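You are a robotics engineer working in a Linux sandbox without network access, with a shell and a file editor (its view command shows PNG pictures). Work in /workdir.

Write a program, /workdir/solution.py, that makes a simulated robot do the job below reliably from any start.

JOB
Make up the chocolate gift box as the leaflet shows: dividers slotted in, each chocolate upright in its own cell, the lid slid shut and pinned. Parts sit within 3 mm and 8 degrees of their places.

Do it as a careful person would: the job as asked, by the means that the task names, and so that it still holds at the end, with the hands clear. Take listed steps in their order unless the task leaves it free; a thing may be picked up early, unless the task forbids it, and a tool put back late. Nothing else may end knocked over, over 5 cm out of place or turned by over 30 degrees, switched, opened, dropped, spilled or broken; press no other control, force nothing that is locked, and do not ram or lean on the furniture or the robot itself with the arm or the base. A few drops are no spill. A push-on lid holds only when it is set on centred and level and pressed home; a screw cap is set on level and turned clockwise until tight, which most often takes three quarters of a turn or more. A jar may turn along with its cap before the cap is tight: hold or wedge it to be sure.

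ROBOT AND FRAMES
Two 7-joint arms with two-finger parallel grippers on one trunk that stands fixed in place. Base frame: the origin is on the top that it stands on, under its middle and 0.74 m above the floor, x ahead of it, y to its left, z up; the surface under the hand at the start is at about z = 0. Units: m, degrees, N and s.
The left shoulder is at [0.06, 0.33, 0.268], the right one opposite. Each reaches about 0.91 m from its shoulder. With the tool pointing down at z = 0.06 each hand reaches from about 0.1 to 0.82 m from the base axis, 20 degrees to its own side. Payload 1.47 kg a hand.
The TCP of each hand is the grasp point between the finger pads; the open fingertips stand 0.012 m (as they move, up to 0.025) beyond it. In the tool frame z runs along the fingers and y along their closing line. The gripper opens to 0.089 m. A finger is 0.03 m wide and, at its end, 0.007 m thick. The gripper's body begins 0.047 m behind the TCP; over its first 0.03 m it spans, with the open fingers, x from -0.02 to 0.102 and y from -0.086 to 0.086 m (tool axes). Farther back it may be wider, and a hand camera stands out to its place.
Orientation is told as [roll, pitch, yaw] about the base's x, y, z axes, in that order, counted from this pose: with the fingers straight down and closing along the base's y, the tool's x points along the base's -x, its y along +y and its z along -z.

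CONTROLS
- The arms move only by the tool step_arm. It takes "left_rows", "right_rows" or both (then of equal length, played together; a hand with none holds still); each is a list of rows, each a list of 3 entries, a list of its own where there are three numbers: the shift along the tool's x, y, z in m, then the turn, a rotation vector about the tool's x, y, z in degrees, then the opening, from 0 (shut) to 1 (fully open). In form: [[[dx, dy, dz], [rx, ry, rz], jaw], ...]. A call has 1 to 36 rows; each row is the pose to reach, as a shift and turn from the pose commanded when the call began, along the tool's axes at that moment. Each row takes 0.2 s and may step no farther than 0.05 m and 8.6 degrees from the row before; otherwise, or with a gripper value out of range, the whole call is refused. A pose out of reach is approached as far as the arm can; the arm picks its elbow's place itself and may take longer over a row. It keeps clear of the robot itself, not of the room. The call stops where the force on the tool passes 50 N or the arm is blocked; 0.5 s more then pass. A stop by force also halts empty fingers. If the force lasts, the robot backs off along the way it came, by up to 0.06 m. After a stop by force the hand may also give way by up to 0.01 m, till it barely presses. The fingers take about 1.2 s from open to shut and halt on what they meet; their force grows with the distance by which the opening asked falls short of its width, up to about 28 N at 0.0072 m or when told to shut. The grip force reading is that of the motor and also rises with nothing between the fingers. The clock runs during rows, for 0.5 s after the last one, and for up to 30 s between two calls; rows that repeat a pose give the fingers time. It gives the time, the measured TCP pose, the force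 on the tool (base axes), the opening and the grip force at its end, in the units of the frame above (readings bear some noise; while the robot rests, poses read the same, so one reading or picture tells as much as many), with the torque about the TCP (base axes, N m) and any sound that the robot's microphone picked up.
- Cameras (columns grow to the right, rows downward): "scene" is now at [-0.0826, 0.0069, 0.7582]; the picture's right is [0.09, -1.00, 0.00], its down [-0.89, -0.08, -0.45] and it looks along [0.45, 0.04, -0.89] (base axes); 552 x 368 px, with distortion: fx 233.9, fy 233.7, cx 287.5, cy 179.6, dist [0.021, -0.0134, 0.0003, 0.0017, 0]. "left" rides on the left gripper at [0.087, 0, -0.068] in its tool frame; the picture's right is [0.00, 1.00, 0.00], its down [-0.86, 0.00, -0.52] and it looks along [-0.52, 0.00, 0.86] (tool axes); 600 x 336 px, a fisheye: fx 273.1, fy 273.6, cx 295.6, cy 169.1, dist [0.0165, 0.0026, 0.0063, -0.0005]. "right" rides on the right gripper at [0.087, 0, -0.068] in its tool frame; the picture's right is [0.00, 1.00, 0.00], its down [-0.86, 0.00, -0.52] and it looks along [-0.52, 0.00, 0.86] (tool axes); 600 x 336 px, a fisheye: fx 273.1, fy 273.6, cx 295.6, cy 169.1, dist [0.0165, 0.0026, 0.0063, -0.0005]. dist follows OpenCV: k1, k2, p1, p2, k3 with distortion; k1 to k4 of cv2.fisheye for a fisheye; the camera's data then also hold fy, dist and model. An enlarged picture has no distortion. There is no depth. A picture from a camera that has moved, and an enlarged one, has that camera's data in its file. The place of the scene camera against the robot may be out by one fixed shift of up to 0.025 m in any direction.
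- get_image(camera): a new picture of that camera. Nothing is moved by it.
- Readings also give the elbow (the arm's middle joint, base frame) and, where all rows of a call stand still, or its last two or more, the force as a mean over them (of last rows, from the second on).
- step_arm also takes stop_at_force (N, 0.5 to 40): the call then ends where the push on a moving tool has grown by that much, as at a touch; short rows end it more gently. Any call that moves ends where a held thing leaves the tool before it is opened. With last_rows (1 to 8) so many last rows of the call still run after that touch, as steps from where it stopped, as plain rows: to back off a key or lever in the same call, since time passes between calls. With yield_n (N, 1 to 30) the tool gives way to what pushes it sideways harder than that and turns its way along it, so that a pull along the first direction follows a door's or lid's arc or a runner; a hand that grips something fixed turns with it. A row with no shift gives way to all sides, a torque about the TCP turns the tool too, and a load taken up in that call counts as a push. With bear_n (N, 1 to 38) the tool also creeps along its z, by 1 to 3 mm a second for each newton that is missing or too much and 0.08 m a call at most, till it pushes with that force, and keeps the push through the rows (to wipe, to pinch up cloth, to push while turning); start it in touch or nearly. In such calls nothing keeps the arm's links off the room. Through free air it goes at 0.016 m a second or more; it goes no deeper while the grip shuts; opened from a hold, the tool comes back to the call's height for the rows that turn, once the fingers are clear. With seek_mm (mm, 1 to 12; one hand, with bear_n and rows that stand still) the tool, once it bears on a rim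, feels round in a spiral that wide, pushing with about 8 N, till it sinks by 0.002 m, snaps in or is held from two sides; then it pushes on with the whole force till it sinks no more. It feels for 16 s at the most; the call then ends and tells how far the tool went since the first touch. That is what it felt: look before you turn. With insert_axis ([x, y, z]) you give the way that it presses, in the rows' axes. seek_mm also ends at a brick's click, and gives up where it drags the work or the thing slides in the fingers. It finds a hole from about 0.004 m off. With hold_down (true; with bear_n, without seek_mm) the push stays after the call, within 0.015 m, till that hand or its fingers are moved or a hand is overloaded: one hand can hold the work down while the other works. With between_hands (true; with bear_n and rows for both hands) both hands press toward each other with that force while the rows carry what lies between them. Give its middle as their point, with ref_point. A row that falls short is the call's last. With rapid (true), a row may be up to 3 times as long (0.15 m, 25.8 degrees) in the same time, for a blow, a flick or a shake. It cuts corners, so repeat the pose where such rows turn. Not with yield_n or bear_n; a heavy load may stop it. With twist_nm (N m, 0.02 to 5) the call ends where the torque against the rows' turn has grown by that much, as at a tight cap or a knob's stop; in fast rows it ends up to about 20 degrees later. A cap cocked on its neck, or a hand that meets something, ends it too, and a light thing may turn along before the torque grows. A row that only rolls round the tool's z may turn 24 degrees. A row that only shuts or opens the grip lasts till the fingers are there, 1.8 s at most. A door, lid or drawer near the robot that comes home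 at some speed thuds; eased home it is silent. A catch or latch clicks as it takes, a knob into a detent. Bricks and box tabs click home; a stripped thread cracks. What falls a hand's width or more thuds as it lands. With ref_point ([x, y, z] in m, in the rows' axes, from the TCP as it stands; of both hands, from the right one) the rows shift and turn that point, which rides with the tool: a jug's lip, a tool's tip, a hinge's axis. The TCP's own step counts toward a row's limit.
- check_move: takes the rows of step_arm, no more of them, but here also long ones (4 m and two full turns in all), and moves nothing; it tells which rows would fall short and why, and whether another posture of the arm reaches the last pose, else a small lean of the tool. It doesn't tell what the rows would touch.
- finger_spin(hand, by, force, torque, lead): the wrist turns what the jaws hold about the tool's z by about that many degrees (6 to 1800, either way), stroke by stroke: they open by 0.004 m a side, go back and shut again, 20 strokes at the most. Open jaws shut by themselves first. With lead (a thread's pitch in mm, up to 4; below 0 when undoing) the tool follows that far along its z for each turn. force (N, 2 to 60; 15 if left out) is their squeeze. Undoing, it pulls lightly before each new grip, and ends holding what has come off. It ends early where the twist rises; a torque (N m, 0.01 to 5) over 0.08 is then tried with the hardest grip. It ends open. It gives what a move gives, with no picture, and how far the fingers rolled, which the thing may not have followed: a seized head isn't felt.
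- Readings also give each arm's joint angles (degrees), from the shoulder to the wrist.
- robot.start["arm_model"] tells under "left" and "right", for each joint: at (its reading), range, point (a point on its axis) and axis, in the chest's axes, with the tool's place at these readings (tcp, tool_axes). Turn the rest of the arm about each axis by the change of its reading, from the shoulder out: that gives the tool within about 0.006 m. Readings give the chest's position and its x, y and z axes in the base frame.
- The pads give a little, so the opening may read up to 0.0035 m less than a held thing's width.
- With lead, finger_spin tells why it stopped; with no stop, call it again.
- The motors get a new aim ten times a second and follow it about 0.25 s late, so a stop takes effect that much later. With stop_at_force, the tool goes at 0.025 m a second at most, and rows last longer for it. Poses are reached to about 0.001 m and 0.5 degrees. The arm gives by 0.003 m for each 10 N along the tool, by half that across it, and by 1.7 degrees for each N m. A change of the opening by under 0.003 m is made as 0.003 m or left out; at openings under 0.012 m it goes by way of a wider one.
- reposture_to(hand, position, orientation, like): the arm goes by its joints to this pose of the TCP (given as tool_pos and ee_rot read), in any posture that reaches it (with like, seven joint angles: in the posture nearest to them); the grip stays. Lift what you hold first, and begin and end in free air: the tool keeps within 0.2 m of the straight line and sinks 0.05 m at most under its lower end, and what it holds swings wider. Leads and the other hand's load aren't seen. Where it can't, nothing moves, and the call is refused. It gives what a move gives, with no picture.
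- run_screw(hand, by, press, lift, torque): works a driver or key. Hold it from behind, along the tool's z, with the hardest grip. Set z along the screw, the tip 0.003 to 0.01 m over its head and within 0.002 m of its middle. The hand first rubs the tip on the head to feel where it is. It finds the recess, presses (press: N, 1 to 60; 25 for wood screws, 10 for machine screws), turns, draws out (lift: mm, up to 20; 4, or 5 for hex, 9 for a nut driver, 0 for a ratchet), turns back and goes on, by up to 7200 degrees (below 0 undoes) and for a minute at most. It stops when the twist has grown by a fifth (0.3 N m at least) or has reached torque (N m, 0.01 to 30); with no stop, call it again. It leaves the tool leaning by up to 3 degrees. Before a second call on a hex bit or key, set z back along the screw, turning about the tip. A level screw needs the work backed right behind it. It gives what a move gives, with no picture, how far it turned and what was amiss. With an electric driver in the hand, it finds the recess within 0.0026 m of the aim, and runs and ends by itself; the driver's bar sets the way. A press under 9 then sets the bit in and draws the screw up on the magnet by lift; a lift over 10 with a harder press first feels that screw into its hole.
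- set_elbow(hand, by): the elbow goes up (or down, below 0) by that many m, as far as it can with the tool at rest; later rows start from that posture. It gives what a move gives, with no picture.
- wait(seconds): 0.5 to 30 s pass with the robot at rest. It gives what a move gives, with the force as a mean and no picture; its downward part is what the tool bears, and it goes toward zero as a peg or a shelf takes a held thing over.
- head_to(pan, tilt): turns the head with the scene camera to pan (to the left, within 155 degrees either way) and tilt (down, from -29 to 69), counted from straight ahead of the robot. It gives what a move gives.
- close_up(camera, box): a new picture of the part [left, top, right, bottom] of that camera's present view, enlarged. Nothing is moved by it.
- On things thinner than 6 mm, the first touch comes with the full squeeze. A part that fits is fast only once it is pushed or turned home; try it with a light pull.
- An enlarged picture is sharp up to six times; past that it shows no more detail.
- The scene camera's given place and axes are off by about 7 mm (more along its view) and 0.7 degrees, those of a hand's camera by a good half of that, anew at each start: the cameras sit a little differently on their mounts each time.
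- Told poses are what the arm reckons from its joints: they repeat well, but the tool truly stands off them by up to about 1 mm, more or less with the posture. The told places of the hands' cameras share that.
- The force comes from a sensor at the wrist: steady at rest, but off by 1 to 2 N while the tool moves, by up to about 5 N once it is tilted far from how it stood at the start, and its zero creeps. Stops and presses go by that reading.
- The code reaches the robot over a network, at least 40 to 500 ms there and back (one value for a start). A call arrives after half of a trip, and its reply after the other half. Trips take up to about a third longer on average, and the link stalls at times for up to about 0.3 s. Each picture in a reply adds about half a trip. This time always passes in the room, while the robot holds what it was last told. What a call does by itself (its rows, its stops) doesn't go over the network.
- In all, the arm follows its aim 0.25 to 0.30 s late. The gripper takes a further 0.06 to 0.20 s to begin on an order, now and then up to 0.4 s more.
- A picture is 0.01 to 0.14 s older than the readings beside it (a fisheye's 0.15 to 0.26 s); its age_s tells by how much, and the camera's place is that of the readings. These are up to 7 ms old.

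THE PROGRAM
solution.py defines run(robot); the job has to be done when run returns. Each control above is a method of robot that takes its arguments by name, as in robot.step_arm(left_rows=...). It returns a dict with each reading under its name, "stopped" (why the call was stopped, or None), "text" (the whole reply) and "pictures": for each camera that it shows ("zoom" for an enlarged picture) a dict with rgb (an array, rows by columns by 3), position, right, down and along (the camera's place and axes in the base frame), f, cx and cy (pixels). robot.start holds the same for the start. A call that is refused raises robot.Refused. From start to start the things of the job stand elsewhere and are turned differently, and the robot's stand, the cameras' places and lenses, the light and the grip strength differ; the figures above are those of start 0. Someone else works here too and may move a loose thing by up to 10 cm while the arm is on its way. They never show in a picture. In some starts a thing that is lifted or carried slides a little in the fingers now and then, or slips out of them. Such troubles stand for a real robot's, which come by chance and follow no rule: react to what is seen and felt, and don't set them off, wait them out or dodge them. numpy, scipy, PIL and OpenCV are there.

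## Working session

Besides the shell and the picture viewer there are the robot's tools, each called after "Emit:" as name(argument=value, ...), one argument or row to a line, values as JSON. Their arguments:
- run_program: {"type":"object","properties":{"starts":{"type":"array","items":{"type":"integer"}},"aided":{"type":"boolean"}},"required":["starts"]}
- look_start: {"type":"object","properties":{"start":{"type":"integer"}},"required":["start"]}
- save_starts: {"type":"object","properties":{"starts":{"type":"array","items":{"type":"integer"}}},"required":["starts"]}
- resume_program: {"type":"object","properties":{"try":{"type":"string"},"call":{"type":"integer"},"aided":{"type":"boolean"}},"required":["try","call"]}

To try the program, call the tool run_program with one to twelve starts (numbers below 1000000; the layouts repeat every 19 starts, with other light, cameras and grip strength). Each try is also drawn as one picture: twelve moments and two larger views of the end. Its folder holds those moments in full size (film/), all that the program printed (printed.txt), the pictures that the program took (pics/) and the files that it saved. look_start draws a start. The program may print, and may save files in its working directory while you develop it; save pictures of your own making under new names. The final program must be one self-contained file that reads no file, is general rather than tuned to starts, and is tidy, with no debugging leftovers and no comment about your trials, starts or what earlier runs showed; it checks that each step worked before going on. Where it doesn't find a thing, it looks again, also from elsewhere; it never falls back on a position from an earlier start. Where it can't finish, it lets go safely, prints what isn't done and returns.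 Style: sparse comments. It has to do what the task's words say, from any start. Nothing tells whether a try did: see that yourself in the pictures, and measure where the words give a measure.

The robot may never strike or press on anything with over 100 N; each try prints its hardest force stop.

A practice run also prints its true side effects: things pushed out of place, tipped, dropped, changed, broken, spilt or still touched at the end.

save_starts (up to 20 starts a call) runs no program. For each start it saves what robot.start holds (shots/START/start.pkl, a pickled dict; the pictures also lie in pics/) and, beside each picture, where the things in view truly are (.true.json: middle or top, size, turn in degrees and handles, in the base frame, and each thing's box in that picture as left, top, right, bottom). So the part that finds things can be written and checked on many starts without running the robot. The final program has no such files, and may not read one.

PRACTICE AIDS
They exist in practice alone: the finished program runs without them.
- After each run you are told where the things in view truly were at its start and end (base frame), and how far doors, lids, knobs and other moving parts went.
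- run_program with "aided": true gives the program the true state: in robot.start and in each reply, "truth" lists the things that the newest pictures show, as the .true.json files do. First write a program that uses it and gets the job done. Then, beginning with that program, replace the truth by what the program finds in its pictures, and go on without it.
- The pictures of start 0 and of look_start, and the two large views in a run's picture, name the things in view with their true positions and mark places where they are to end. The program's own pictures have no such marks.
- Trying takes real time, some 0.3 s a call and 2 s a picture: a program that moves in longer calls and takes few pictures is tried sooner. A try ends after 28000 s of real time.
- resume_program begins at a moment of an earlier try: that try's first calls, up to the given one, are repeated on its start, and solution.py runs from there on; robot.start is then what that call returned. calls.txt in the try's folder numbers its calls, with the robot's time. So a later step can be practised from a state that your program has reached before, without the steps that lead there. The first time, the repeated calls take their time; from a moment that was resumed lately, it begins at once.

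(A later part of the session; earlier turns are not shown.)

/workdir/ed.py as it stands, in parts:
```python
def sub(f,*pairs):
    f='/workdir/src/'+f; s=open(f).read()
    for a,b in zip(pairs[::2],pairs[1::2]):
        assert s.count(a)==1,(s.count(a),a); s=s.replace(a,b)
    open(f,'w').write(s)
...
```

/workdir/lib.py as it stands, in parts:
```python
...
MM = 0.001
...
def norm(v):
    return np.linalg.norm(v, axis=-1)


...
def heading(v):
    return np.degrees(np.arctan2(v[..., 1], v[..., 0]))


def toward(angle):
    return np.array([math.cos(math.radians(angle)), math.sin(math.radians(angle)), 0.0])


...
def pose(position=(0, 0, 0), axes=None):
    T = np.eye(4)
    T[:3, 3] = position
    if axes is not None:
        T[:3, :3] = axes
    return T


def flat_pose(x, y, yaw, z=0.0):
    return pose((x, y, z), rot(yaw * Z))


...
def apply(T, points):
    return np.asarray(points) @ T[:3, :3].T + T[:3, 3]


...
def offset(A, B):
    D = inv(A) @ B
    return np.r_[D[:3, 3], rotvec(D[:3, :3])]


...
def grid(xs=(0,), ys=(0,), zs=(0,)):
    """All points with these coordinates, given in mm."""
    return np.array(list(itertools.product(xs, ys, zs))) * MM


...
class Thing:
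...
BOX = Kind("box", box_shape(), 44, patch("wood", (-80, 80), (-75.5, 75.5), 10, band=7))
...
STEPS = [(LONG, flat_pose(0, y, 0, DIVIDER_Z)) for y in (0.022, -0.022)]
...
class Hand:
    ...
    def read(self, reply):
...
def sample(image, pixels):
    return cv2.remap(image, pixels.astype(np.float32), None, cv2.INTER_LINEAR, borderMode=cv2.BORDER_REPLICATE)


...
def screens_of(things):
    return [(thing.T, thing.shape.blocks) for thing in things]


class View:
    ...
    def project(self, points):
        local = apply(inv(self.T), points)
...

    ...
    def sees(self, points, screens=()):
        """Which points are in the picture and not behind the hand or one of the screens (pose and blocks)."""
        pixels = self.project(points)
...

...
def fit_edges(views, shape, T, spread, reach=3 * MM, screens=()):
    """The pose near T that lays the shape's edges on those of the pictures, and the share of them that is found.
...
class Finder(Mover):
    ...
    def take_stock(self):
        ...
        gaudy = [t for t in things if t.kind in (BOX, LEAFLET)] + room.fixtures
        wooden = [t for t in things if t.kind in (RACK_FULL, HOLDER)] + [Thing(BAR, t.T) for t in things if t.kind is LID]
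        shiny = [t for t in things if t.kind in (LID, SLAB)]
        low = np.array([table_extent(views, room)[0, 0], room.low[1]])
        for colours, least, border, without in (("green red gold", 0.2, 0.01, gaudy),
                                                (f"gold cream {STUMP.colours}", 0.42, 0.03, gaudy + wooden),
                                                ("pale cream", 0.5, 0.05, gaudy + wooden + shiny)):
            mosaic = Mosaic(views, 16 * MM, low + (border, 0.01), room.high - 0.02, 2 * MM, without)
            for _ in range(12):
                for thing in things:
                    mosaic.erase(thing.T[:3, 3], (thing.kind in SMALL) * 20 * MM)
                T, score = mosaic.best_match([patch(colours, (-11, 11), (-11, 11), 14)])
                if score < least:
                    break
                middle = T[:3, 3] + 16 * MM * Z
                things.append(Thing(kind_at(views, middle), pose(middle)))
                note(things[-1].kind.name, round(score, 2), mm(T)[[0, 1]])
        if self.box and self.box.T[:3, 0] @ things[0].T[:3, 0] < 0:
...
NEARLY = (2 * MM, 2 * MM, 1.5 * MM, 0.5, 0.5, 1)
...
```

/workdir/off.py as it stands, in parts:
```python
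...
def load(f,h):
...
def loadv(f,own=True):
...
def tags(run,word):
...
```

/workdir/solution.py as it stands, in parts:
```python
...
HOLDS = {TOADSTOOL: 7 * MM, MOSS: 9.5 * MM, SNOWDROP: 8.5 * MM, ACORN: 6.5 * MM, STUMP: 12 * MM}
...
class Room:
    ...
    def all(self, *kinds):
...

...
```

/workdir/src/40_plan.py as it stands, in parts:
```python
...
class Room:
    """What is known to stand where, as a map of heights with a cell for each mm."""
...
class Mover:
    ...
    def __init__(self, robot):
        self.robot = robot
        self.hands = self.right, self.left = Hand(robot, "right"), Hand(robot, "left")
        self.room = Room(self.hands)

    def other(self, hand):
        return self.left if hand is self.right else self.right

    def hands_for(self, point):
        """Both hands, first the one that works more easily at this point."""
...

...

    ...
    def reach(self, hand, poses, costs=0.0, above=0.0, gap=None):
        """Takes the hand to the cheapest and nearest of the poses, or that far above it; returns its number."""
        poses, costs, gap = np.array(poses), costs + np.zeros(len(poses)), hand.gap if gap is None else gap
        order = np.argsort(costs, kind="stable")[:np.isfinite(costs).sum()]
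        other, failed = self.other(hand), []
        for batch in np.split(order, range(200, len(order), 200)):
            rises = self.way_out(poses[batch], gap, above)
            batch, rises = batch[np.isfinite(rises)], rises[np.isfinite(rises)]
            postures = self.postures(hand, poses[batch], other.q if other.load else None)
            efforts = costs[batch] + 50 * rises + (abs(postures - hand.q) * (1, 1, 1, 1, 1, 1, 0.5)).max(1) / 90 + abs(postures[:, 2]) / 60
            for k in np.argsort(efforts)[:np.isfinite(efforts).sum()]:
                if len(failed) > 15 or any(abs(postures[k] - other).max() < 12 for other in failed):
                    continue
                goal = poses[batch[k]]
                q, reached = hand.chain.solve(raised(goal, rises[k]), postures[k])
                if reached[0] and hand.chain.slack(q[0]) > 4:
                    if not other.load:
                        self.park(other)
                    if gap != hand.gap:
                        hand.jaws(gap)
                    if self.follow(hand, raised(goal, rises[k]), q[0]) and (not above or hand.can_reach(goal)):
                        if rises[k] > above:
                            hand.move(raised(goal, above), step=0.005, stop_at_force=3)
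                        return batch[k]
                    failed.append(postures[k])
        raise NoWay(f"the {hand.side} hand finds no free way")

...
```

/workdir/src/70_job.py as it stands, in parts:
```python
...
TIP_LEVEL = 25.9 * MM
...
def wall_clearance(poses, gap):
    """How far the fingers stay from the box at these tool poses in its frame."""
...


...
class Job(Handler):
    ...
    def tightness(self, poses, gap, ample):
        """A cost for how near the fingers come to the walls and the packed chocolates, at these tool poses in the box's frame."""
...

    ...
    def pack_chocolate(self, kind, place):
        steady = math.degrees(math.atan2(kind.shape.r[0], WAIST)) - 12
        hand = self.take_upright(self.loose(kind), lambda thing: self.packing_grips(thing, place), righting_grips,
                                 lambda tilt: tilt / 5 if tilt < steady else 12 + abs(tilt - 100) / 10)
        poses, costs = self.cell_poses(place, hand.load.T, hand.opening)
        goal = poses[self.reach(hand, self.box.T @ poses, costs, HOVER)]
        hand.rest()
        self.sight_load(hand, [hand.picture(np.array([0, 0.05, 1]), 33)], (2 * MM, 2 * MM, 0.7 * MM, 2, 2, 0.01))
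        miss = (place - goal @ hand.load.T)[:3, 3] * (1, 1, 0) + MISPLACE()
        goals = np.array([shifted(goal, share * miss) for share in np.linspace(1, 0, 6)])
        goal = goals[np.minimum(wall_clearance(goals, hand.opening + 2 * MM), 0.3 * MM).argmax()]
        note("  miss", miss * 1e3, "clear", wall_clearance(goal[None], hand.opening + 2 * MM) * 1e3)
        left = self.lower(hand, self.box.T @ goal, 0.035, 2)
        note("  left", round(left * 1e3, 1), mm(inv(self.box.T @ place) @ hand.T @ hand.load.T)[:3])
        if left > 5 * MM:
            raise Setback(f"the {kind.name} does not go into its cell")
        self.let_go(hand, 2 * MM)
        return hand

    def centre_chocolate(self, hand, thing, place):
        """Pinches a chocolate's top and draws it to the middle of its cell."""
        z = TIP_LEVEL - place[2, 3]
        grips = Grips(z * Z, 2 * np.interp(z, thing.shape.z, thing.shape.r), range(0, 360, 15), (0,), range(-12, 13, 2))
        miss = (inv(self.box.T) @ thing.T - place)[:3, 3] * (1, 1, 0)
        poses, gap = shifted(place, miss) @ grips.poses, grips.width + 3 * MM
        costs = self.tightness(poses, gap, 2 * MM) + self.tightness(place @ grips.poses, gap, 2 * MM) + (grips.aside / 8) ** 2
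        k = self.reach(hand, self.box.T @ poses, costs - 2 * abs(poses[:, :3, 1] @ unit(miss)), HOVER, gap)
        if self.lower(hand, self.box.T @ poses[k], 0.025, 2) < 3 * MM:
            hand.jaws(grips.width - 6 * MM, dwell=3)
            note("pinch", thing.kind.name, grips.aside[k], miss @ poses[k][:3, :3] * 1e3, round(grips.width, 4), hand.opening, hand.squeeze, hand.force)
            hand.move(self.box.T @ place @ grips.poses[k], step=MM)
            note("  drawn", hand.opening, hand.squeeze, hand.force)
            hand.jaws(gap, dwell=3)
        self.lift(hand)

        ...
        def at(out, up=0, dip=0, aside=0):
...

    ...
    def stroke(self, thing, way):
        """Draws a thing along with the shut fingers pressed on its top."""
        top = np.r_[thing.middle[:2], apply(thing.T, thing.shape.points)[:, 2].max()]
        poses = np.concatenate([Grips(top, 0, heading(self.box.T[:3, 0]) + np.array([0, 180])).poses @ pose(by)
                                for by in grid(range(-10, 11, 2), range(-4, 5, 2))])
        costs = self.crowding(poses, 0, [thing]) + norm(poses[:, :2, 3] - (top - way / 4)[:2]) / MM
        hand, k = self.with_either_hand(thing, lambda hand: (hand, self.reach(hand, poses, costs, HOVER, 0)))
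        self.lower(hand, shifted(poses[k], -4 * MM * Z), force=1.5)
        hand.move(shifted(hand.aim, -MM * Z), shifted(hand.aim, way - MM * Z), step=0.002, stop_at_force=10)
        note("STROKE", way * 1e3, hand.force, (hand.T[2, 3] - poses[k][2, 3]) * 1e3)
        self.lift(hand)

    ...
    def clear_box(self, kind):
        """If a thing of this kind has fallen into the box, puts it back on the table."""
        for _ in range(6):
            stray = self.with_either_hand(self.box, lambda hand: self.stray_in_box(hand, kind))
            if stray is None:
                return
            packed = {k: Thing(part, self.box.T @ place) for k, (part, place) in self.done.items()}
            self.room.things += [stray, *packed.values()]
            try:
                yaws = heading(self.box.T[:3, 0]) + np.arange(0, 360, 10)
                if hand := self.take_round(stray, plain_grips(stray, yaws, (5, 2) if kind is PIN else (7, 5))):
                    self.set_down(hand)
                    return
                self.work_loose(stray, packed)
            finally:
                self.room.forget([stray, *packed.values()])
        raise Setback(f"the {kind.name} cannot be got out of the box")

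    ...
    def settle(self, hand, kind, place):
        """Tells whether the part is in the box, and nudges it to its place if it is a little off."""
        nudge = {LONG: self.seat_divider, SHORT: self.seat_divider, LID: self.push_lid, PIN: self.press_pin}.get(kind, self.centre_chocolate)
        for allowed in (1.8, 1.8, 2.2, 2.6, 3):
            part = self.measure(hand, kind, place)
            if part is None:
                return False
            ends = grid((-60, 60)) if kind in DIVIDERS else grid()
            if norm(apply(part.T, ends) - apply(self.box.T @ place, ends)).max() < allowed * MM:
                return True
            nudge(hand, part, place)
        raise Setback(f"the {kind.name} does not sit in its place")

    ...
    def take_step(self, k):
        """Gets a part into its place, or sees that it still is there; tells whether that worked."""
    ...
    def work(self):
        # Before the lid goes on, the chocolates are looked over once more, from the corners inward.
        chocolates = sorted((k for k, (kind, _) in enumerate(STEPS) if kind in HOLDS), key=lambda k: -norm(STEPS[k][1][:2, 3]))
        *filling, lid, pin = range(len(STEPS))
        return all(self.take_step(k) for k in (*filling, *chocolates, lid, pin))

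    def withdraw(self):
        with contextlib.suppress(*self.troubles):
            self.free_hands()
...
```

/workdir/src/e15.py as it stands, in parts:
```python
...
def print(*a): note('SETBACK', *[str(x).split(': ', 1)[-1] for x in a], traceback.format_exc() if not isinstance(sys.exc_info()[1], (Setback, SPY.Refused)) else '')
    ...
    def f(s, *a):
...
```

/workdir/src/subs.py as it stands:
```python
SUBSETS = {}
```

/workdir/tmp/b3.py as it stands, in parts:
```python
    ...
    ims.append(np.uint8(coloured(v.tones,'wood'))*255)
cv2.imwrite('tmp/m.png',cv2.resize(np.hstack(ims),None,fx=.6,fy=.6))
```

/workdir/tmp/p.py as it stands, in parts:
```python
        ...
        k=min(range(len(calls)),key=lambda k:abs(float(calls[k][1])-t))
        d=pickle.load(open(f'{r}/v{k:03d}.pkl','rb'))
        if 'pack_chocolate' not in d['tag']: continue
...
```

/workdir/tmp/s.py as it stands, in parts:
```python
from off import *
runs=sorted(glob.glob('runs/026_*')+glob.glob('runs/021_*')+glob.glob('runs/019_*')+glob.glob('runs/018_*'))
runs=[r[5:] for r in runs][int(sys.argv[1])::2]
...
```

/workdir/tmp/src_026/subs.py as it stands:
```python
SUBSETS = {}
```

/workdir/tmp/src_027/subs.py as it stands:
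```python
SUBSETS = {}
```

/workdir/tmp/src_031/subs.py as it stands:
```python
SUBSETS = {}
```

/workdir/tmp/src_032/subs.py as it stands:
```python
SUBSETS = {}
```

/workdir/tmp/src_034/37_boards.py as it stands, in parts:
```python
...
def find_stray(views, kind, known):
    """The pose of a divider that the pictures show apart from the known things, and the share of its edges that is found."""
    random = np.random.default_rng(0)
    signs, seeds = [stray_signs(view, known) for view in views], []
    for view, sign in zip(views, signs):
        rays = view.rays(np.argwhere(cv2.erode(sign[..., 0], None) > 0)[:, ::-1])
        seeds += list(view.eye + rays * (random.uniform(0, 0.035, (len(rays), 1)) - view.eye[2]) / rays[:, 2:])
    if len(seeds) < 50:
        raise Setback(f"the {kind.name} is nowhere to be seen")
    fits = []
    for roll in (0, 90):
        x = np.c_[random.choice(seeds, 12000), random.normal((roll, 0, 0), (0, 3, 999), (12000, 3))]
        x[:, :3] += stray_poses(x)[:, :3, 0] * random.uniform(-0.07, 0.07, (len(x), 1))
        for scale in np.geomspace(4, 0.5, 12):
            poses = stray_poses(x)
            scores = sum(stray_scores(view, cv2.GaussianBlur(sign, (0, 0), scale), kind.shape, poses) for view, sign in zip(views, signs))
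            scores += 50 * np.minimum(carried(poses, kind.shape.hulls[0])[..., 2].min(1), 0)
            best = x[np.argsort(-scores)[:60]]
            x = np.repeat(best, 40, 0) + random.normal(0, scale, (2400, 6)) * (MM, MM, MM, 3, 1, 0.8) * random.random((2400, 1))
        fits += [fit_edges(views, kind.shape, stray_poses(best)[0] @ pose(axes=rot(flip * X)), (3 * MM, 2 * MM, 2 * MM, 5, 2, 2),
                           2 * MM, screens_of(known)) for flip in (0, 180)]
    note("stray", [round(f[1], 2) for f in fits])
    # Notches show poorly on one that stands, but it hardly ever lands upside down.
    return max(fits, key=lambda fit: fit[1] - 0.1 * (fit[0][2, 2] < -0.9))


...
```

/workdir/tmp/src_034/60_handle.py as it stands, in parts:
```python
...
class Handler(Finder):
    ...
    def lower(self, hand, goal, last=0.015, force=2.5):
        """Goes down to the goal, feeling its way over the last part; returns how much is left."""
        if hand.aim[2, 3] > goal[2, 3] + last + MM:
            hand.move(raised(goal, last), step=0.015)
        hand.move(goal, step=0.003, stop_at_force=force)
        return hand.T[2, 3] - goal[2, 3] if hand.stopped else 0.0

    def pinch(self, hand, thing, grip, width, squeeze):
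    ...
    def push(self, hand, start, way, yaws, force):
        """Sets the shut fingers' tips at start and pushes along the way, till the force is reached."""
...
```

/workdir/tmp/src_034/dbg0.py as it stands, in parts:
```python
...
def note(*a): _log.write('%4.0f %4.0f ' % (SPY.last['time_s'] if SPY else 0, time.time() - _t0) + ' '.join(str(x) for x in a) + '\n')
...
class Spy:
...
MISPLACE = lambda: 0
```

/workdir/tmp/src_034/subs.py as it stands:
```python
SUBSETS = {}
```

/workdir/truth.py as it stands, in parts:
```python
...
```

```bash
cd /workdir; cat > tmp/sc.py <<'E'
import glob,re,sys,numpy as np,collections
D=collections.defaultdict(list)
for r in sorted(glob.glob('runs/%s_*'%sys.argv[1])):
    left=None
    for l in open(r+'/log.txt'):
        w=l.replace('[',' ').replace(']',' ').split()
        if len(w)<3: continue
        if w[2]=='STEP' and w[3] in('toadstool','moss','stump','snowdrop','acorn'): cell=(float(w[4]),float(w[5])); left=None
        if w[2]=='approach': ap=w
        if w[2]=='left': left=np.array(w[3:7],float)
        if w[2]=='CHECK' and left is not None:
            m=np.array(w[4:6],float); D[w[3],cell].append(np.r_[m,left,float(ap[7])]); left=None
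for k,v in sorted(D.items()):
    v=np.array(v); n=np.hypot(*v[:,:2].T); print(k,len(v),'mean',v[:,:2].mean(0).round(1),'rms %.2f'%np.sqrt((n**2).mean()),'top',np.sort(n)[-3:].round(1),'drop %.1f'%v[:,5].mean(),'aside',collections.Counter(abs(v[:,6]).tolist()).most_common(2))
E
python3 tmp/sc.py '03[24]'; echo; python3 tmp/sc.py '03[56]'
```

```text
('acorn', (0.0, 0.0)) 23 mean [0.1 0.1] rms 0.86 top [1.2 2.  2. ] drop 14.4 aside [(0.0, 22), (3.0, 1)]
('moss', (-47.0, -44.0)) 23 mean [0.2 0.3] rms 0.68 top [1.  1.2 1.3] drop 11.3 aside [(10.0, 23)]
('moss', (47.0, 0.0)) 23 mean [0.2 0. ] rms 0.55 top [0.8 0.9 1.3] drop 11.2 aside [(0.0, 22), (3.0, 1)]
('snowdrop', (-47.0, 0.0)) 23 mean [0.1 0.1] rms 0.52 top [0.8 0.9 1.5] drop 12.2 aside [(0.0, 23)]
('snowdrop', (47.0, 44.0)) 23 mean [-0. -0.] rms 0.64 top [1.1 1.1 1.3] drop 11.9 aside [(10.0, 23)]
('stump', (0.0, 44.0)) 23 mean [0.  0.3] rms 1.20 top [1.9 2.  2.7] drop 11.0 aside [(0.0, 21), (3.0, 2)]
('stump', (47.0, -44.0)) 22 mean [0.2 0.2] rms 1.30 top [2.3 2.7 3.2] drop 11.3 aside [(10.0, 22)]
('toadstool', (-47.0, 44.0)) 23 mean [ 0.4 -0. ] rms 1.15 top [1.6 2.3 2.7] drop 11.2 aside [(10.0, 23)]
('toadstool', (0.0, -44.0)) 22 mean [0.1 0.4] rms 0.96 top [1.4 1.6 2.1] drop 11.3 aside [(0.0, 21), (7.0, 1)]

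('moss', (47.0, 0.0)) 5 mean [-0.2  0.3] rms 0.63 top [0.6 0.7 0.9] drop 11.4 aside [(0.0, 5)]
('snowdrop', (-47.0, 0.0)) 6 mean [0.1 0.2] rms 0.44 top [0.4 0.5 0.8] drop 12.4 aside [(0.0, 6)]
('snowdrop', (47.0, 44.0)) 13 mean [-0.5  0.2] rms 1.19 top [1.6 2.  2.4] drop 11.8 aside [(10.0, 13)]
('stump', (0.0, 44.0)) 12 mean [ 0.1 -0.4] rms 1.03 top [1.3 1.3 1.9] drop 10.9 aside [(0.0, 12)]
('toadstool', (-47.0, 44.0)) 14 mean [0.4 0.4] rms 1.36 top [1.5 2.5 3.6] drop 13.5 aside [(10.0, 14)]
```

```bash
cd /workdir && cat > tmp/e.py <<'E'
import sys; sys.path.insert(0,'/workdir')
from ed import *
sub('40_plan.py','''        self.room = Room(self.hands)
''','''        self.room = Room(self.hands)
        # Tool poses that the fingers did not get down to.
        self.snags = []
''','''        order = np.argsort(costs, kind="stable")''','''        for snag in self.snags:
            costs += 4 * np.exp(-(norm(poses[:, :3, 3] - snag[:3, 3]) / 0.015) ** 2) * (poses[:, :3, 1] @ snag[:3, 1]) ** 8
        order = np.argsort(costs, kind="stable")''')
sub('60_handle.py','''        return hand.T[2, 3] - goal[2, 3] if hand.stopped else 0.0
''','''        left = hand.T[2, 3] - goal[2, 3] if hand.stopped else 0.0
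        if left > 1.5 * MM:
            self.snags.append(goal)
        return left
''')
sub('70_job.py','''        costs = self.tightness(poses, gap, 2 * MM) + self.tightness(place @ grips.poses, gap, 2 * MM) + (grips.aside / 8) ** 2
''','''        if wall_clearance(poses, gap).max() < MM:
            self.stroke(thing, -2 * self.box.T[:3, :3] @ miss)
            return
        costs = 2 * self.tightness(poses, gap, 2 * MM) + self.tightness(place @ grips.poses, gap, 2 * MM) + (grips.aside / 8) ** 2
''','''        miss = (place - goal @ hand.load.T)[:3, 3] * (1, 1, 0) + MISPLACE()
''','''        # It is aimed a hair toward the box's middle, where it is easier to get at.
        miss = (0.99 * place - goal @ hand.load.T)[:3, 3] * (1, 1, 0) + MISPLACE()
''','(1.8, 1.8, 2.2, 2.6, 3)','(1.8, 1.8, 1.8, 2, 2.2, 2.4, 2.6, 3)','''        for _ in range(6):
            stray =''','''        for _ in range(12):
            stray =''')
E
python3 tmp/e.py; cat > src/e16.py <<'E'
import os, traceback, sys
def print(*a): note('SETBACK', *[str(x).split(': ', 1)[-1] for x in a], traceback.format_exc() if not isinstance(sys.exc_info()[1], (Setback, SPY.Refused)) else '')
def run(robot):
    rng = np.random.default_rng(int(robot.start['left_tool_pos'][0] * 1e4)); job = Job(Spy(robot))
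    STEPS[:] = [STEPS[k] for k in (0, 1, 2, 3, 4, 5, 10, 11)]; Job.look_twice = lambda s: None
    try:
        for k, (kind, place) in enumerate(STEPS):
            if not job.take_step(k): break
            for _ in range(3 * (k > 3)):
                hand = job.hands_for(job.box.middle)[0]; c = apply(job.box.T, place[:3, 3]); a = heading(c - job.box.middle) + rng.uniform(-25, 25)
                r = np.interp(TIP_LEVEL + MM - place[2, 3], kind.shape.z, kind.shape.r); c[2] = TIP_LEVEL + MM
                note('SHOVE', kind.name)
                try:
                    job.push(hand, c - (r + 0.011) * toward(a), (0.004 + rng.uniform(0.003, 0.0065)) * toward(a), (a + 90, a - 90), 3)
                    job.settle(hand, kind, place)
                except Setback as e: print(e)
        job.withdraw()
    except Exception: note('CRASH', traceback.format_exc())
    note('end', sorted(job.done))
E
./build.sh src/dbg0.py src/subs.py src/e16.py
```

```text
2351 solution.py
```

Emit:
run_program(
  starts=[19,22,28,33],
  aided=true,
)

```text
start 19: the program ran to its end; ended at 1639 s after 751 calls; force stops 0; side effects: none; picture: runs/037_start19/film.png
truly, at the start (base frame, m): wooden chocolate box middle [0.369, 0.066, 0.023], turned -88.0 degrees; long divider middle [0.277, -0.309, 0.019], turned -112.0 degrees; long divider middle [0.315, -0.325, 0.019], turned -112.0 degrees; short divider middle [0.354, -0.341, 0.019], turned -112.0 degrees; short divider middle [0.393, -0.357, 0.019], turned -112.0 degrees; moss chocolate middle [0.476, 0.228, 0.013], turned -78.0 degrees; toadstool chocolate middle [0.429, 0.286, 0.026], turned -76.0 degrees; stump chocolate middle [0.292, 0.454, 0.012], turned 117.0 degrees; snowdrop chocolate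 middle [0.225, 0.079, 0.014], turned -142.0 degrees; acorn chocolate middle [0.408, 0.434, 0.015], turned 129.0 degrees; moss chocolate middle [0.368, 0.498, 0.013], turned -100.0 degrees; toadstool chocolate middle [0.257, 0.186, 0.014], turned -157.0 degrees; stump chocolate middle [0.185, 0.134, 0.012], turned -9.0 degrees; snowdrop chocolate middle [0.212, -0.068, 0.014], turned 24.0 degrees; sliding lid middle [0.338, -0.13, 0.009], turned -96.0 degrees; toadstool lock pin middle [0.114, 0.201, 0.006], turned 9.0 degrees
truly, at the end (base frame, m): wooden chocolate box middle [0.369, 0.066, 0.023], turned -88.0 degrees; long divider middle [0.391, 0.066, 0.015], turned -88.0 degrees; long divider middle [0.347, 0.065, 0.015], turned -88.0 degrees; short divider middle [0.37, 0.042, 0.015], turned 2.0 degrees; short divider middle [0.369, 0.089, 0.015], turned 2.0 degrees; moss chocolate middle [0.476, 0.228, 0.013], turned -78.0 degrees; toadstool chocolate middle [0.429, 0.286, 0.026], turned -76.0 degrees; stump chocolate middle [0.292, 0.454, 0.012], turned 117.0 degrees; snowdrop chocolate middle [0.415, 0.02, 0.019], turned 60.0 degrees; acorn chocolate middle [0.408, 0.434, 0.015], turned 129.0 degrees; moss chocolate middle [0.323, 0.112, 0.018], turned -178.0 degrees; toadstool chocolate middle [0.413, 0.115, 0.019], turned -141.0 degrees; stump chocolate middle [0.327, 0.018, 0.017], turned -86.0 degrees; snowdrop chocolate middle [0.212, -0.068, 0.014], turned 24.0 degrees; sliding lid middle [0.338, -0.13, 0.009], turned -96.0 degrees; toadstool lock pin middle [0.114, 0.201, 0.006], turned 9.0 degrees

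start 22: the program ran to its end; ended at 1163 s after 699 calls; force stops 0; side effects: none; picture: runs/037_start22/film.png
truly, at the start (base frame, m): wooden chocolate box middle [0.348, 0.058, 0.023], turned -93.0 degrees; long divider middle [0.334, -0.328, 0.019], turned -84.0 degrees; long divider middle [0.376, -0.323, 0.019], turned -84.0 degrees; short divider middle [0.418, -0.319, 0.019], turned -84.0 degrees; short divider middle [0.459, -0.315, 0.019], turned -84.0 degrees; moss chocolate middle [0.459, 0.245, 0.013], turned 46.0 degrees; toadstool chocolate middle [0.326, 0.334, 0.026], turned -143.0 degrees; stump chocolate middle [0.303, 0.213, 0.024], turned 161.0 degrees; snowdrop chocolate middle [0.456, 0.178, 0.014], turned -13.0 degrees; acorn chocolate middle [0.461, 0.084, 0.015], turned 84.0 degrees; moss chocolate middle [0.145, 0.262, 0.013], turned -113.0 degrees; toadstool chocolate middle [0.266, 0.432, 0.014], turned -133.0 degrees; stump chocolate middle [0.232, 0.386, 0.012], turned -179.0 degrees; snowdrop chocolate middle [0.225, 0.129, 0.014], turned 134.0 degrees; sliding lid middle [0.293, -0.131, 0.009], turned -84.0 degrees; toadstool lock pin middle [0.461, 0.309, 0.007], turned -9.0 degrees
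truly, at the end (base frame, m): wooden chocolate box middle [0.348, 0.058, 0.023], turned -93.0 degrees; long divider middle [0.37, 0.057, 0.015], turned -93.0 degrees; long divider middle [0.327, 0.059, 0.015], turned -93.0 degrees; short divider middle [0.348, 0.035, 0.015], turned -3.0 degrees; short divider middle [0.35, 0.082, 0.015], turned -3.0 degrees; moss chocolate middle [0.305, 0.107, 0.018], turned 7.0 degrees; toadstool chocolate middle [0.326, 0.334, 0.026], turned -143.0 degrees; stump chocolate middle [0.304, 0.014, 0.017], turned 48.0 degrees; snowdrop chocolate middle [0.456, 0.178, 0.014], turned -13.0 degrees; acorn chocolate middle [0.461, 0.084, 0.015], turned 84.0 degrees; moss chocolate middle [0.145, 0.262, 0.013], turned -113.0 degrees; toadstool chocolate middle [0.394, 0.103, 0.019], turned -145.0 degrees; stump chocolate middle [0.232, 0.386, 0.012], turned -179.0 degrees; snowdrop chocolate middle [0.391, 0.007, 0.019], turned 143.0 degrees; sliding lid middle [0.293, -0.131, 0.009], turned -84.0 degrees; toadstool lock pin middle [0.461, 0.309, 0.007], turned -9.0 degrees

start 28: the program ran to its end; ended at 1365 s after 643 calls; force stops 0; side effects: none; picture: runs/037_start28/film.png
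truly, at the start (base frame, m): wooden chocolate box middle [0.348, -0.026, 0.023], turned -90.0 degrees; long divider middle [0.336, -0.401, 0.019], turned -116.0 degrees; long divider middle [0.374, -0.42, 0.019], turned -116.0 degrees; short divider middle [0.412, -0.438, 0.019], turned -116.0 degrees; short divider middle [0.45, -0.456, 0.019], turned -116.0 degrees; moss chocolate middle [0.455, 0.181, 0.015], turned 31.0 degrees; toadstool chocolate middle [0.324, 0.421, 0.014], turned -104.0 degrees; stump chocolate middle [0.237, -0.075, 0.012], turned -138.0 degrees; snowdrop chocolate middle [0.461, -0.064, 0.014], turned 101.0 degrees; acorn chocolate middle [0.214, 0.278, 0.015], turned -27.0 degrees; moss chocolate middle [0.331, 0.094, 0.025], turned 115.0 degrees; toadstool chocolate middle [0.412, 0.344, 0.014], turned -83.0 degrees; stump chocolate middle [0.461, -0.137, 0.012], turned -59.0 degrees; snowdrop chocolate middle [0.204, -0.011, 0.014], turned 75.0 degrees; sliding lid middle [0.298, -0.222, 0.009], turned 24.0 degrees; toadstool lock pin middle [0.163, 0.231, 0.006], turned -173.0 degrees
truly, at the end (base frame, m): wooden chocolate box middle [0.349, -0.025, 0.023], turned -90.0 degrees; long divider middle [0.371, -0.025, 0.015], turned -90.0 degrees; long divider middle [0.327, -0.025, 0.015], turned -90.0 degrees; short divider middle [0.349, -0.048, 0.015], turned 0.0 degrees; short divider middle [0.349, -0.001, 0.015], turned 0.0 degrees; moss chocolate middle [0.306, 0.023, 0.018], turned 163.0 degrees; toadstool chocolate middle [0.392, 0.021, 0.019], turned 103.0 degrees; stump chocolate middle [0.237, -0.075, 0.012], turned -138.0 degrees; snowdrop chocolate middle [0.461, -0.064, 0.014], turned 101.0 degrees; acorn chocolate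 middle [0.214, 0.278, 0.015], turned -27.0 degrees; moss chocolate middle [0.331, 0.094, 0.025], turned 115.0 degrees; toadstool chocolate middle [0.412, 0.344, 0.014], turned -83.0 degrees; stump chocolate middle [0.304, -0.074, 0.017], turned 70.0 degrees; snowdrop chocolate middle [0.393, -0.071, 0.019], turned 144.0 degrees; sliding lid middle [0.298, -0.222, 0.009], turned 24.0 degrees; toadstool lock pin middle [0.163, 0.231, 0.006], turned -173.0 degrees

start 33: the program ran to its end; ended at 1220 s after 709 calls; force stops 0; side effects: none; picture: runs/037_start33/film.png
truly, at the start (base frame, m): wooden chocolate box middle [0.347, 0.057, 0.023], turned -91.0 degrees; long divider middle [0.325, -0.32, 0.019], turned -110.0 degrees; long divider middle [0.364, -0.334, 0.019], turned -110.0 degrees; short divider middle [0.404, -0.348, 0.019], turned -110.0 degrees; short divider middle [0.443, -0.362, 0.019], turned -110.0 degrees; moss chocolate middle [0.309, 0.425, 0.014], turned 93.0 degrees; toadstool chocolate middle [0.469, 0.052, 0.014], turned 30.0 degrees; stump chocolate middle [0.264, 0.403, 0.012], turned 1.0 degrees; snowdrop chocolate middle [0.474, 0.166, 0.014], turned 179.0 degrees; acorn chocolate middle [0.312, 0.212, 0.027], turned -135.0 degrees; moss chocolate middle [0.462, 0.249, 0.013], turned -85.0 degrees; toadstool chocolate middle [0.37, 0.507, 0.014], turned 141.0 degrees; stump chocolate middle [0.231, 0.1, 0.012], turned -174.0 degrees; snowdrop chocolate middle [0.229, 0.233, 0.011], turned 41.0 degrees; sliding lid middle [0.392, -0.13, 0.009], turned -78.0 degrees; toadstool lock pin middle [0.184, 0.39, 0.006], turned 16.0 degrees
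truly, at the end (base frame, m): wooden chocolate box middle [0.348, 0.057, 0.023], turned -91.0 degrees; long divider middle [0.37, 0.057, 0.015], turned -91.0 degrees; long divider middle [0.326, 0.057, 0.015], turned -91.0 degrees; short divider middle [0.348, 0.034, 0.015], turned -1.0 degrees; short divider middle [0.348, 0.08, 0.015], turned -1.0 degrees; moss chocolate middle [0.31, 0.424, 0.014], turned 93.0 degrees; toadstool chocolate middle [0.469, 0.052, 0.014], turned 30.0 degrees; stump chocolate middle [0.264, 0.403, 0.012], turned 1.0 degrees; snowdrop chocolate middle [0.474, 0.166, 0.014], turned 179.0 degrees; acorn chocolate middle [0.312, 0.212, 0.027], turned -135.0 degrees; moss chocolate middle [0.305, 0.104, 0.018], turned -171.0 degrees; toadstool chocolate middle [0.394, 0.103, 0.019], turned -22.0 degrees; stump chocolate middle [0.302, 0.009, 0.017], turned 100.0 degrees; snowdrop chocolate middle [0.392, 0.009, 0.019], turned 0.0 degrees; sliding lid middle [0.392, -0.13, 0.009], turned -78.0 degrees; toadstool lock pin middle [0.184, 0.39, 0.006], turned 16.0 degrees
```

```bash
cd /workdir; cat > tmp/sh.py <<'E'
import glob,sys
rows=[]
for r in sorted(glob.glob('runs/%s_*'%sys.argv[1])):
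    on=False
    for l in open(r+'/log.txt'):
        w=l.replace('[',' ').replace(']',' ').split()
        if len(w)<3: continue
        if w[2]=='SHOVE': rows.append(w[3][:5]+' '+r[-2:]+' '+w[0]+':'); on=True
        if w[2]=='STEP': on=False
        if not on: continue
        if w[2]=='CHECK': rows[-1]+=' (%.1f,%.1f)'%(float(w[4]),float(w[5]))
        if w[2]=='STROKE': rows[-1]+=' S%.0f'%float(w[8])
        if w[2]=='pinch': rows[-1]+=' P'
        if w[2] in('SETBACK','CRASH'): rows[-1]+=' '+' '.join(w[3:])
print('\n'.join(sorted(rows)))
E
python3 tmp/sh.py 037
```

```text
moss 19 1100: (-2.1,-1.2) P (-0.5,0.4)
moss 19 1167: (-3.4,-2.0) P (-1.9,-0.8) P (-1.4,-1.0)
moss 19 1269: (-1.9,-1.6) P (-1.6,-1.1) P (-1.3,-0.6)
moss 22 809: (-3.5,-2.4) S5 (0.6,0.9)
moss 22 858: (-2.5,-1.9) P (-1.2,-1.7) P (-0.6,-1.3)
moss 22 936: (-0.6,-1.1)
moss 28 1038: (-0.3,-0.9)
moss 28 1074: (-2.0,-2.4) S5 (0.4,1.4)
moss 28 1144: (-0.8,1.0)
moss 33 904: (-0.7,-0.4)
moss 33 931: (-0.7,-0.5)
moss 33 957: (-2.3,-2.5) S4 (1.6,1.6) P (0.8,0.8)
snowd 19 1012: (0.8,-0.0)
snowd 19 880: (1.1,1.9) P (0.4,0.7)
snowd 19 946: (1.8,1.2) P (0.0,0.0)
snowd 22 599: (0.3,0.7)
snowd 22 623: (2.2,1.3) P (0.9,0.8)
snowd 22 674: (1.5,0.4)
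snowd 28 776: (3.0,1.6) P (-1.4,0.2)
snowd 28 839: (-0.2,1.8)
snowd 28 871: (0.4,2.0) P (2.2,2.1) P (-1.4,0.5)
snowd 33 666: (2.9,1.1) P (0.4,0.3)
snowd 33 723: (1.6,1.5) P (3.0,3.2) P (1.4,2.0) P (0.5,0.9)
snowd 33 833: (0.5,0.6)
stump 19 1430: (2.0,-0.5) P (-0.1,-0.3)
stump 19 1499: (1.5,-2.3) S4 (-0.1,0.2)
stump 19 1563: (2.3,-2.0) S4 (-0.0,0.2)
stump 22 1003: (1.9,-4.4) S3 (-0.5,1.6)
stump 22 1053: (2.4,-0.9) P (0.4,-0.4)
stump 22 1103: (1.1,-2.4) S2 (-0.6,0.6)
stump 28 1232: (0.4,-2.1) S2 (1.6,0.6)
stump 28 1296: (0.8,-0.8)
stump 28 1328: (0.8,-0.6)
stump 33 1083: (2.2,-1.5) P (1.7,-0.4)
stump 33 1136: (1.6,-2.3) S3 (1.2,0.2)
stump 33 1186: (1.2,-0.9)
toads 19 685: (-1.8,0.4) P (-0.5,1.1)
toads 19 754: (-0.8,1.0)
toads 19 786: (-1.0,1.3)
toads 22 402: (-1.0,2.3) P (-0.6,0.8)
toads 22 454: (-1.3,1.8) P (-0.7,0.4)
toads 22 504: (-1.5,1.4) P (-0.2,0.1)
toads 28 542: (0.2,0.3)
toads 28 582: (-1.0,0.8)
toads 28 614: (-2.9,3.0) S3 (1.9,-1.5) P (0.7,-0.6)
toads 33 414: (-0.4,3.0) S2 (0.8,-2.0) P (0.9,0.7)
toads 33 492: (0.0,1.5)
toads 33 518: (0.0,1.5)
```

```bash
cd /workdir; cat > tmp/x.py <<'E'
from off import *
lib.note=lambda *a:0
for r in sorted(glob.glob('runs/034_*')):
    run=r[5:]; m=tags(run,'measure'); l=tags(run,'take_lid')[0]; ks=[k for k in m if k<l][-2:]
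    views=[loadv(f'runs/{run}/v{k:03d}.pkl') for k in ks]; tr=views[-1].truth
    box=[u for u in tr if 'box' in u['name']][0]; B=Thing(BOX,flat_pose(*box['centre'][:2],box['yaw']))
    B.T=fit_edges(views,BOX.shape,B.T,NEARLY,screens=screens_of([Thing(k,B.T@p) for k,p in STEPS[:13]]))[0]; out=[]
    for i in range(4):
        kind,place=STEPS[i]; sc=screens_of([B]+[Thing(k,B.T@p) for n,(k,p) in enumerate(STEPS[:13]) if n!=i]); T0=B.T@place
        fits=[fit_edges(views,kind.shape,T0@pose(s),(0.5*MM,0.5*MM,2*MM,2,3,.3),2.5*MM,sc) for s in grid(zs=range(0,21,3))]
        T,share=max(fits,key=lambda f:f[1]-10*norm(offset(T0,f[0])[:3])); e=grid((-60,60))
        out.append('%.2f %.1f'%(share,norm(apply(T,e)-apply(T0,e)).max()*1e3))
    print(run,out,flush=True)
E
python3 tmp/x.py
```

```text
034_start200 ['0.85 0.3', '0.86 0.4', '0.93 0.6', '0.94 0.7']
034_start201 ['0.89 0.3', '0.83 0.4', '0.90 0.4', '0.98 0.3']
034_start204 ['0.89 0.2', '0.89 0.2', '0.92 0.7', '0.89 0.7']
034_start205 ['0.84 0.4', '0.81 0.5', '0.93 0.3', '0.99 0.4']
034_start206 ['0.83 0.6', '0.85 0.6', '0.89 0.5', '0.96 0.1']
034_start207 ['0.87 0.4', '0.87 0.4', '0.95 0.3', '0.95 0.4']
034_start208 ['0.86 0.3', '0.87 0.6', '0.93 0.6', '0.94 0.9']
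034_start210 ['0.90 0.2', '0.90 0.2', '0.94 0.5', '0.95 0.5']
034_start211 ['0.89 0.6', '0.87 0.8', '0.92 0.8', '0.96 0.7']
034_start212 ['0.95 0.5', '0.91 0.7', '0.95 0.5', '0.96 0.6']
034_start213 ['0.83 0.6', '0.81 0.4', '0.94 0.9', '0.93 0.7']
034_start216 ['0.84 0.3', '0.80 0.4', '0.89 0.6', '0.93 0.8']
```

```bash
cd /workdir && cat > tmp/e.py <<'E'
import sys; sys.path.insert(0,'/workdir')
from ed import *
sub('70_job.py','-2 * self.box.T[:3, :3] @ miss','-1.5 * self.box.T[:3, :3] @ miss','range(-12, 13, 2)','range(-10, 11, 2)',
'''"""Pinches a chocolate's top and draws it to the middle of its cell."""''','''"""Draws a chocolate by its top to the middle of its cell."""''',
'''        # Before the lid goes on, the chocolates are looked over once more, from the corners inward.
        chocolates = sorted((k for k, (kind, _) in enumerate(STEPS) if kind in HOLDS), key=lambda k: -norm(STEPS[k][1][:2, 3]))
        *filling, lid, pin = range(len(STEPS))
        return all(self.take_step(k) for k in (*filling, *chocolates, lid, pin))
''','''        *filling, lid, pin = range(len(STEPS))
        # Before the lid goes on, all is looked over once more: the dividers, then the chocolates from the corners inward.
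        review = sorted(filling, key=lambda k: (STEPS[k][0] in HOLDS, -norm(STEPS[k][1][:2, 3])))
        return all(self.take_step(k) for k in (*filling, *review, lid, pin))
''')
sub('37_boards.py','# Notches show poorly on one that stands, but it hardly ever lands upside down.','# Notches show poorly on one that stands; in doubt it is taken to be the right way up.')
E
python3 tmp/e.py; python3 clean.py; grep -n "#" solution.py | grep -v "# ---" | cut -c1-170; grep -n "note\|check(\|MISPLACE\| mm(" solution.py
```

```text
2247 lines
286:# Hue, saturation and lightness, once the table has been made its usual blue.
328:# A chocolate's origin is this far above its foot, the pin's is in its head.
340:# The box's x points to the side where the lid goes in, its y to the back row.
371:# How far above its foot the fingertips hold a chocolate.
375:# The leaflet's steps: each part, and its place in the box's frame.
385:# Balls that cover an arm, from the shoulder to the camera.
491:        # How far the camera and the joints truly stand from their told places.
494:        # What the hand holds, in the tool's frame, and the tool's pose when it took it.
990:    # Notches show poorly on one that stands; in doubt it is taken to be the right way up.
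1032:            # Walls to the right of the table and behind it; what has not been seen may be tall.
1070:        # Tool poses that the fingers did not get down to.
1172:            # An arm that finds no way out goes back the way it came.
1680:# The fingertips stay above the dividers, at this height.
1740:        # The last two come of pictures that show too little to work with.
1829:    # Dividers
1855:        # The fingers will set a slight roll right; and the survey may have taken bits of it for small things.
1923:    # Chocolates
1959:        # It is aimed a hair toward the box's middle, where it is easier to get at.
1986:    # Lid and pin
1995:        # One that has been dropped may lean on something.
2041:        # Loose between the fingers, the lid finds its own height.
2089:    # Things that have fallen into the box
2159:    # The steps
2223:        # Before the lid goes on, all is looked over once more: the dividers, then the chocolates from the corners inward.
```

```bash
cd /workdir; cat > tmp/x.py <<'E'
from off import *
import re
seen={}; 
for r in sorted(glob.glob('runs/02[1-9]_*')+glob.glob('runs/03*_*'))[::-1]:
    n=int(r.split('start')[1])
    if n%19 in seen or n<38 and not r.startswith('runs/021'): continue
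    try: m=re.findall(r'leaflet [0-9.]+ \[([^]]*)\]',open(r+'/log.txt').read())
    except: continue
    if len(m)<3: continue
    x,y,yaw=map(float,m[2].split()); L=flat_pose(x*MM,y*MM,yaw); best=None
    u,w=np.meshgrid(np.linspace(-0.10,-0.215,200),np.linspace(0.115,0,200)); P=apply(L,np.dstack([0.62*w,u,w]))
    for k in range(4,8):
        v=loadv(f'{r}/v{k:03d}.pkl'); s=v.sees(P[::20,::20].reshape(-1,3)).mean()-0.1*norm(v.eye-P[100,100])
        if best is None or s>best[0]: best=s,sample(np.ascontiguousarray(v.rgb[:,:,::-1]),v.project(P))
    cv2.putText(best[1],str(n),(4,14),0,.5,(0,0,255),1); seen[n%19]=best[1]
print(sorted(seen)); ims=[seen[k] for k in sorted(seen)]; ims+=[0*ims[0]]*(21-len(ims))
cv2.imwrite('tmp/m.png',np.vstack([np.hstack(ims[i:i+7]) for i in (0,7,14)]))
E
python3 tmp/x.py
```

```text
[0, 1, 2, 3, 4, 5, 6, 7, 8, 9, 10, 11, 12, 13, 14, 15, 16, 17, 18]
```

View /workdir/tmp/m.png

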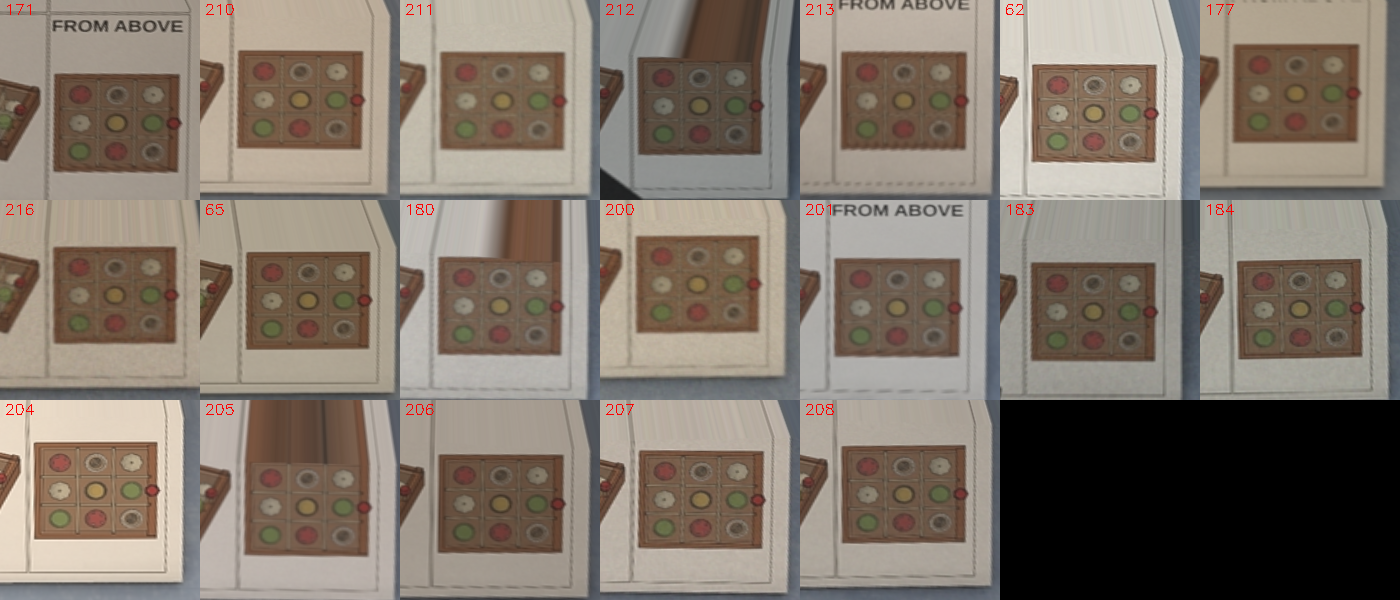

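```bash
cd /workdir; python3 subs.py; rm -rf tmp/src_038; cp -r src tmp/src_038
```

```text
2346 solution.py
```

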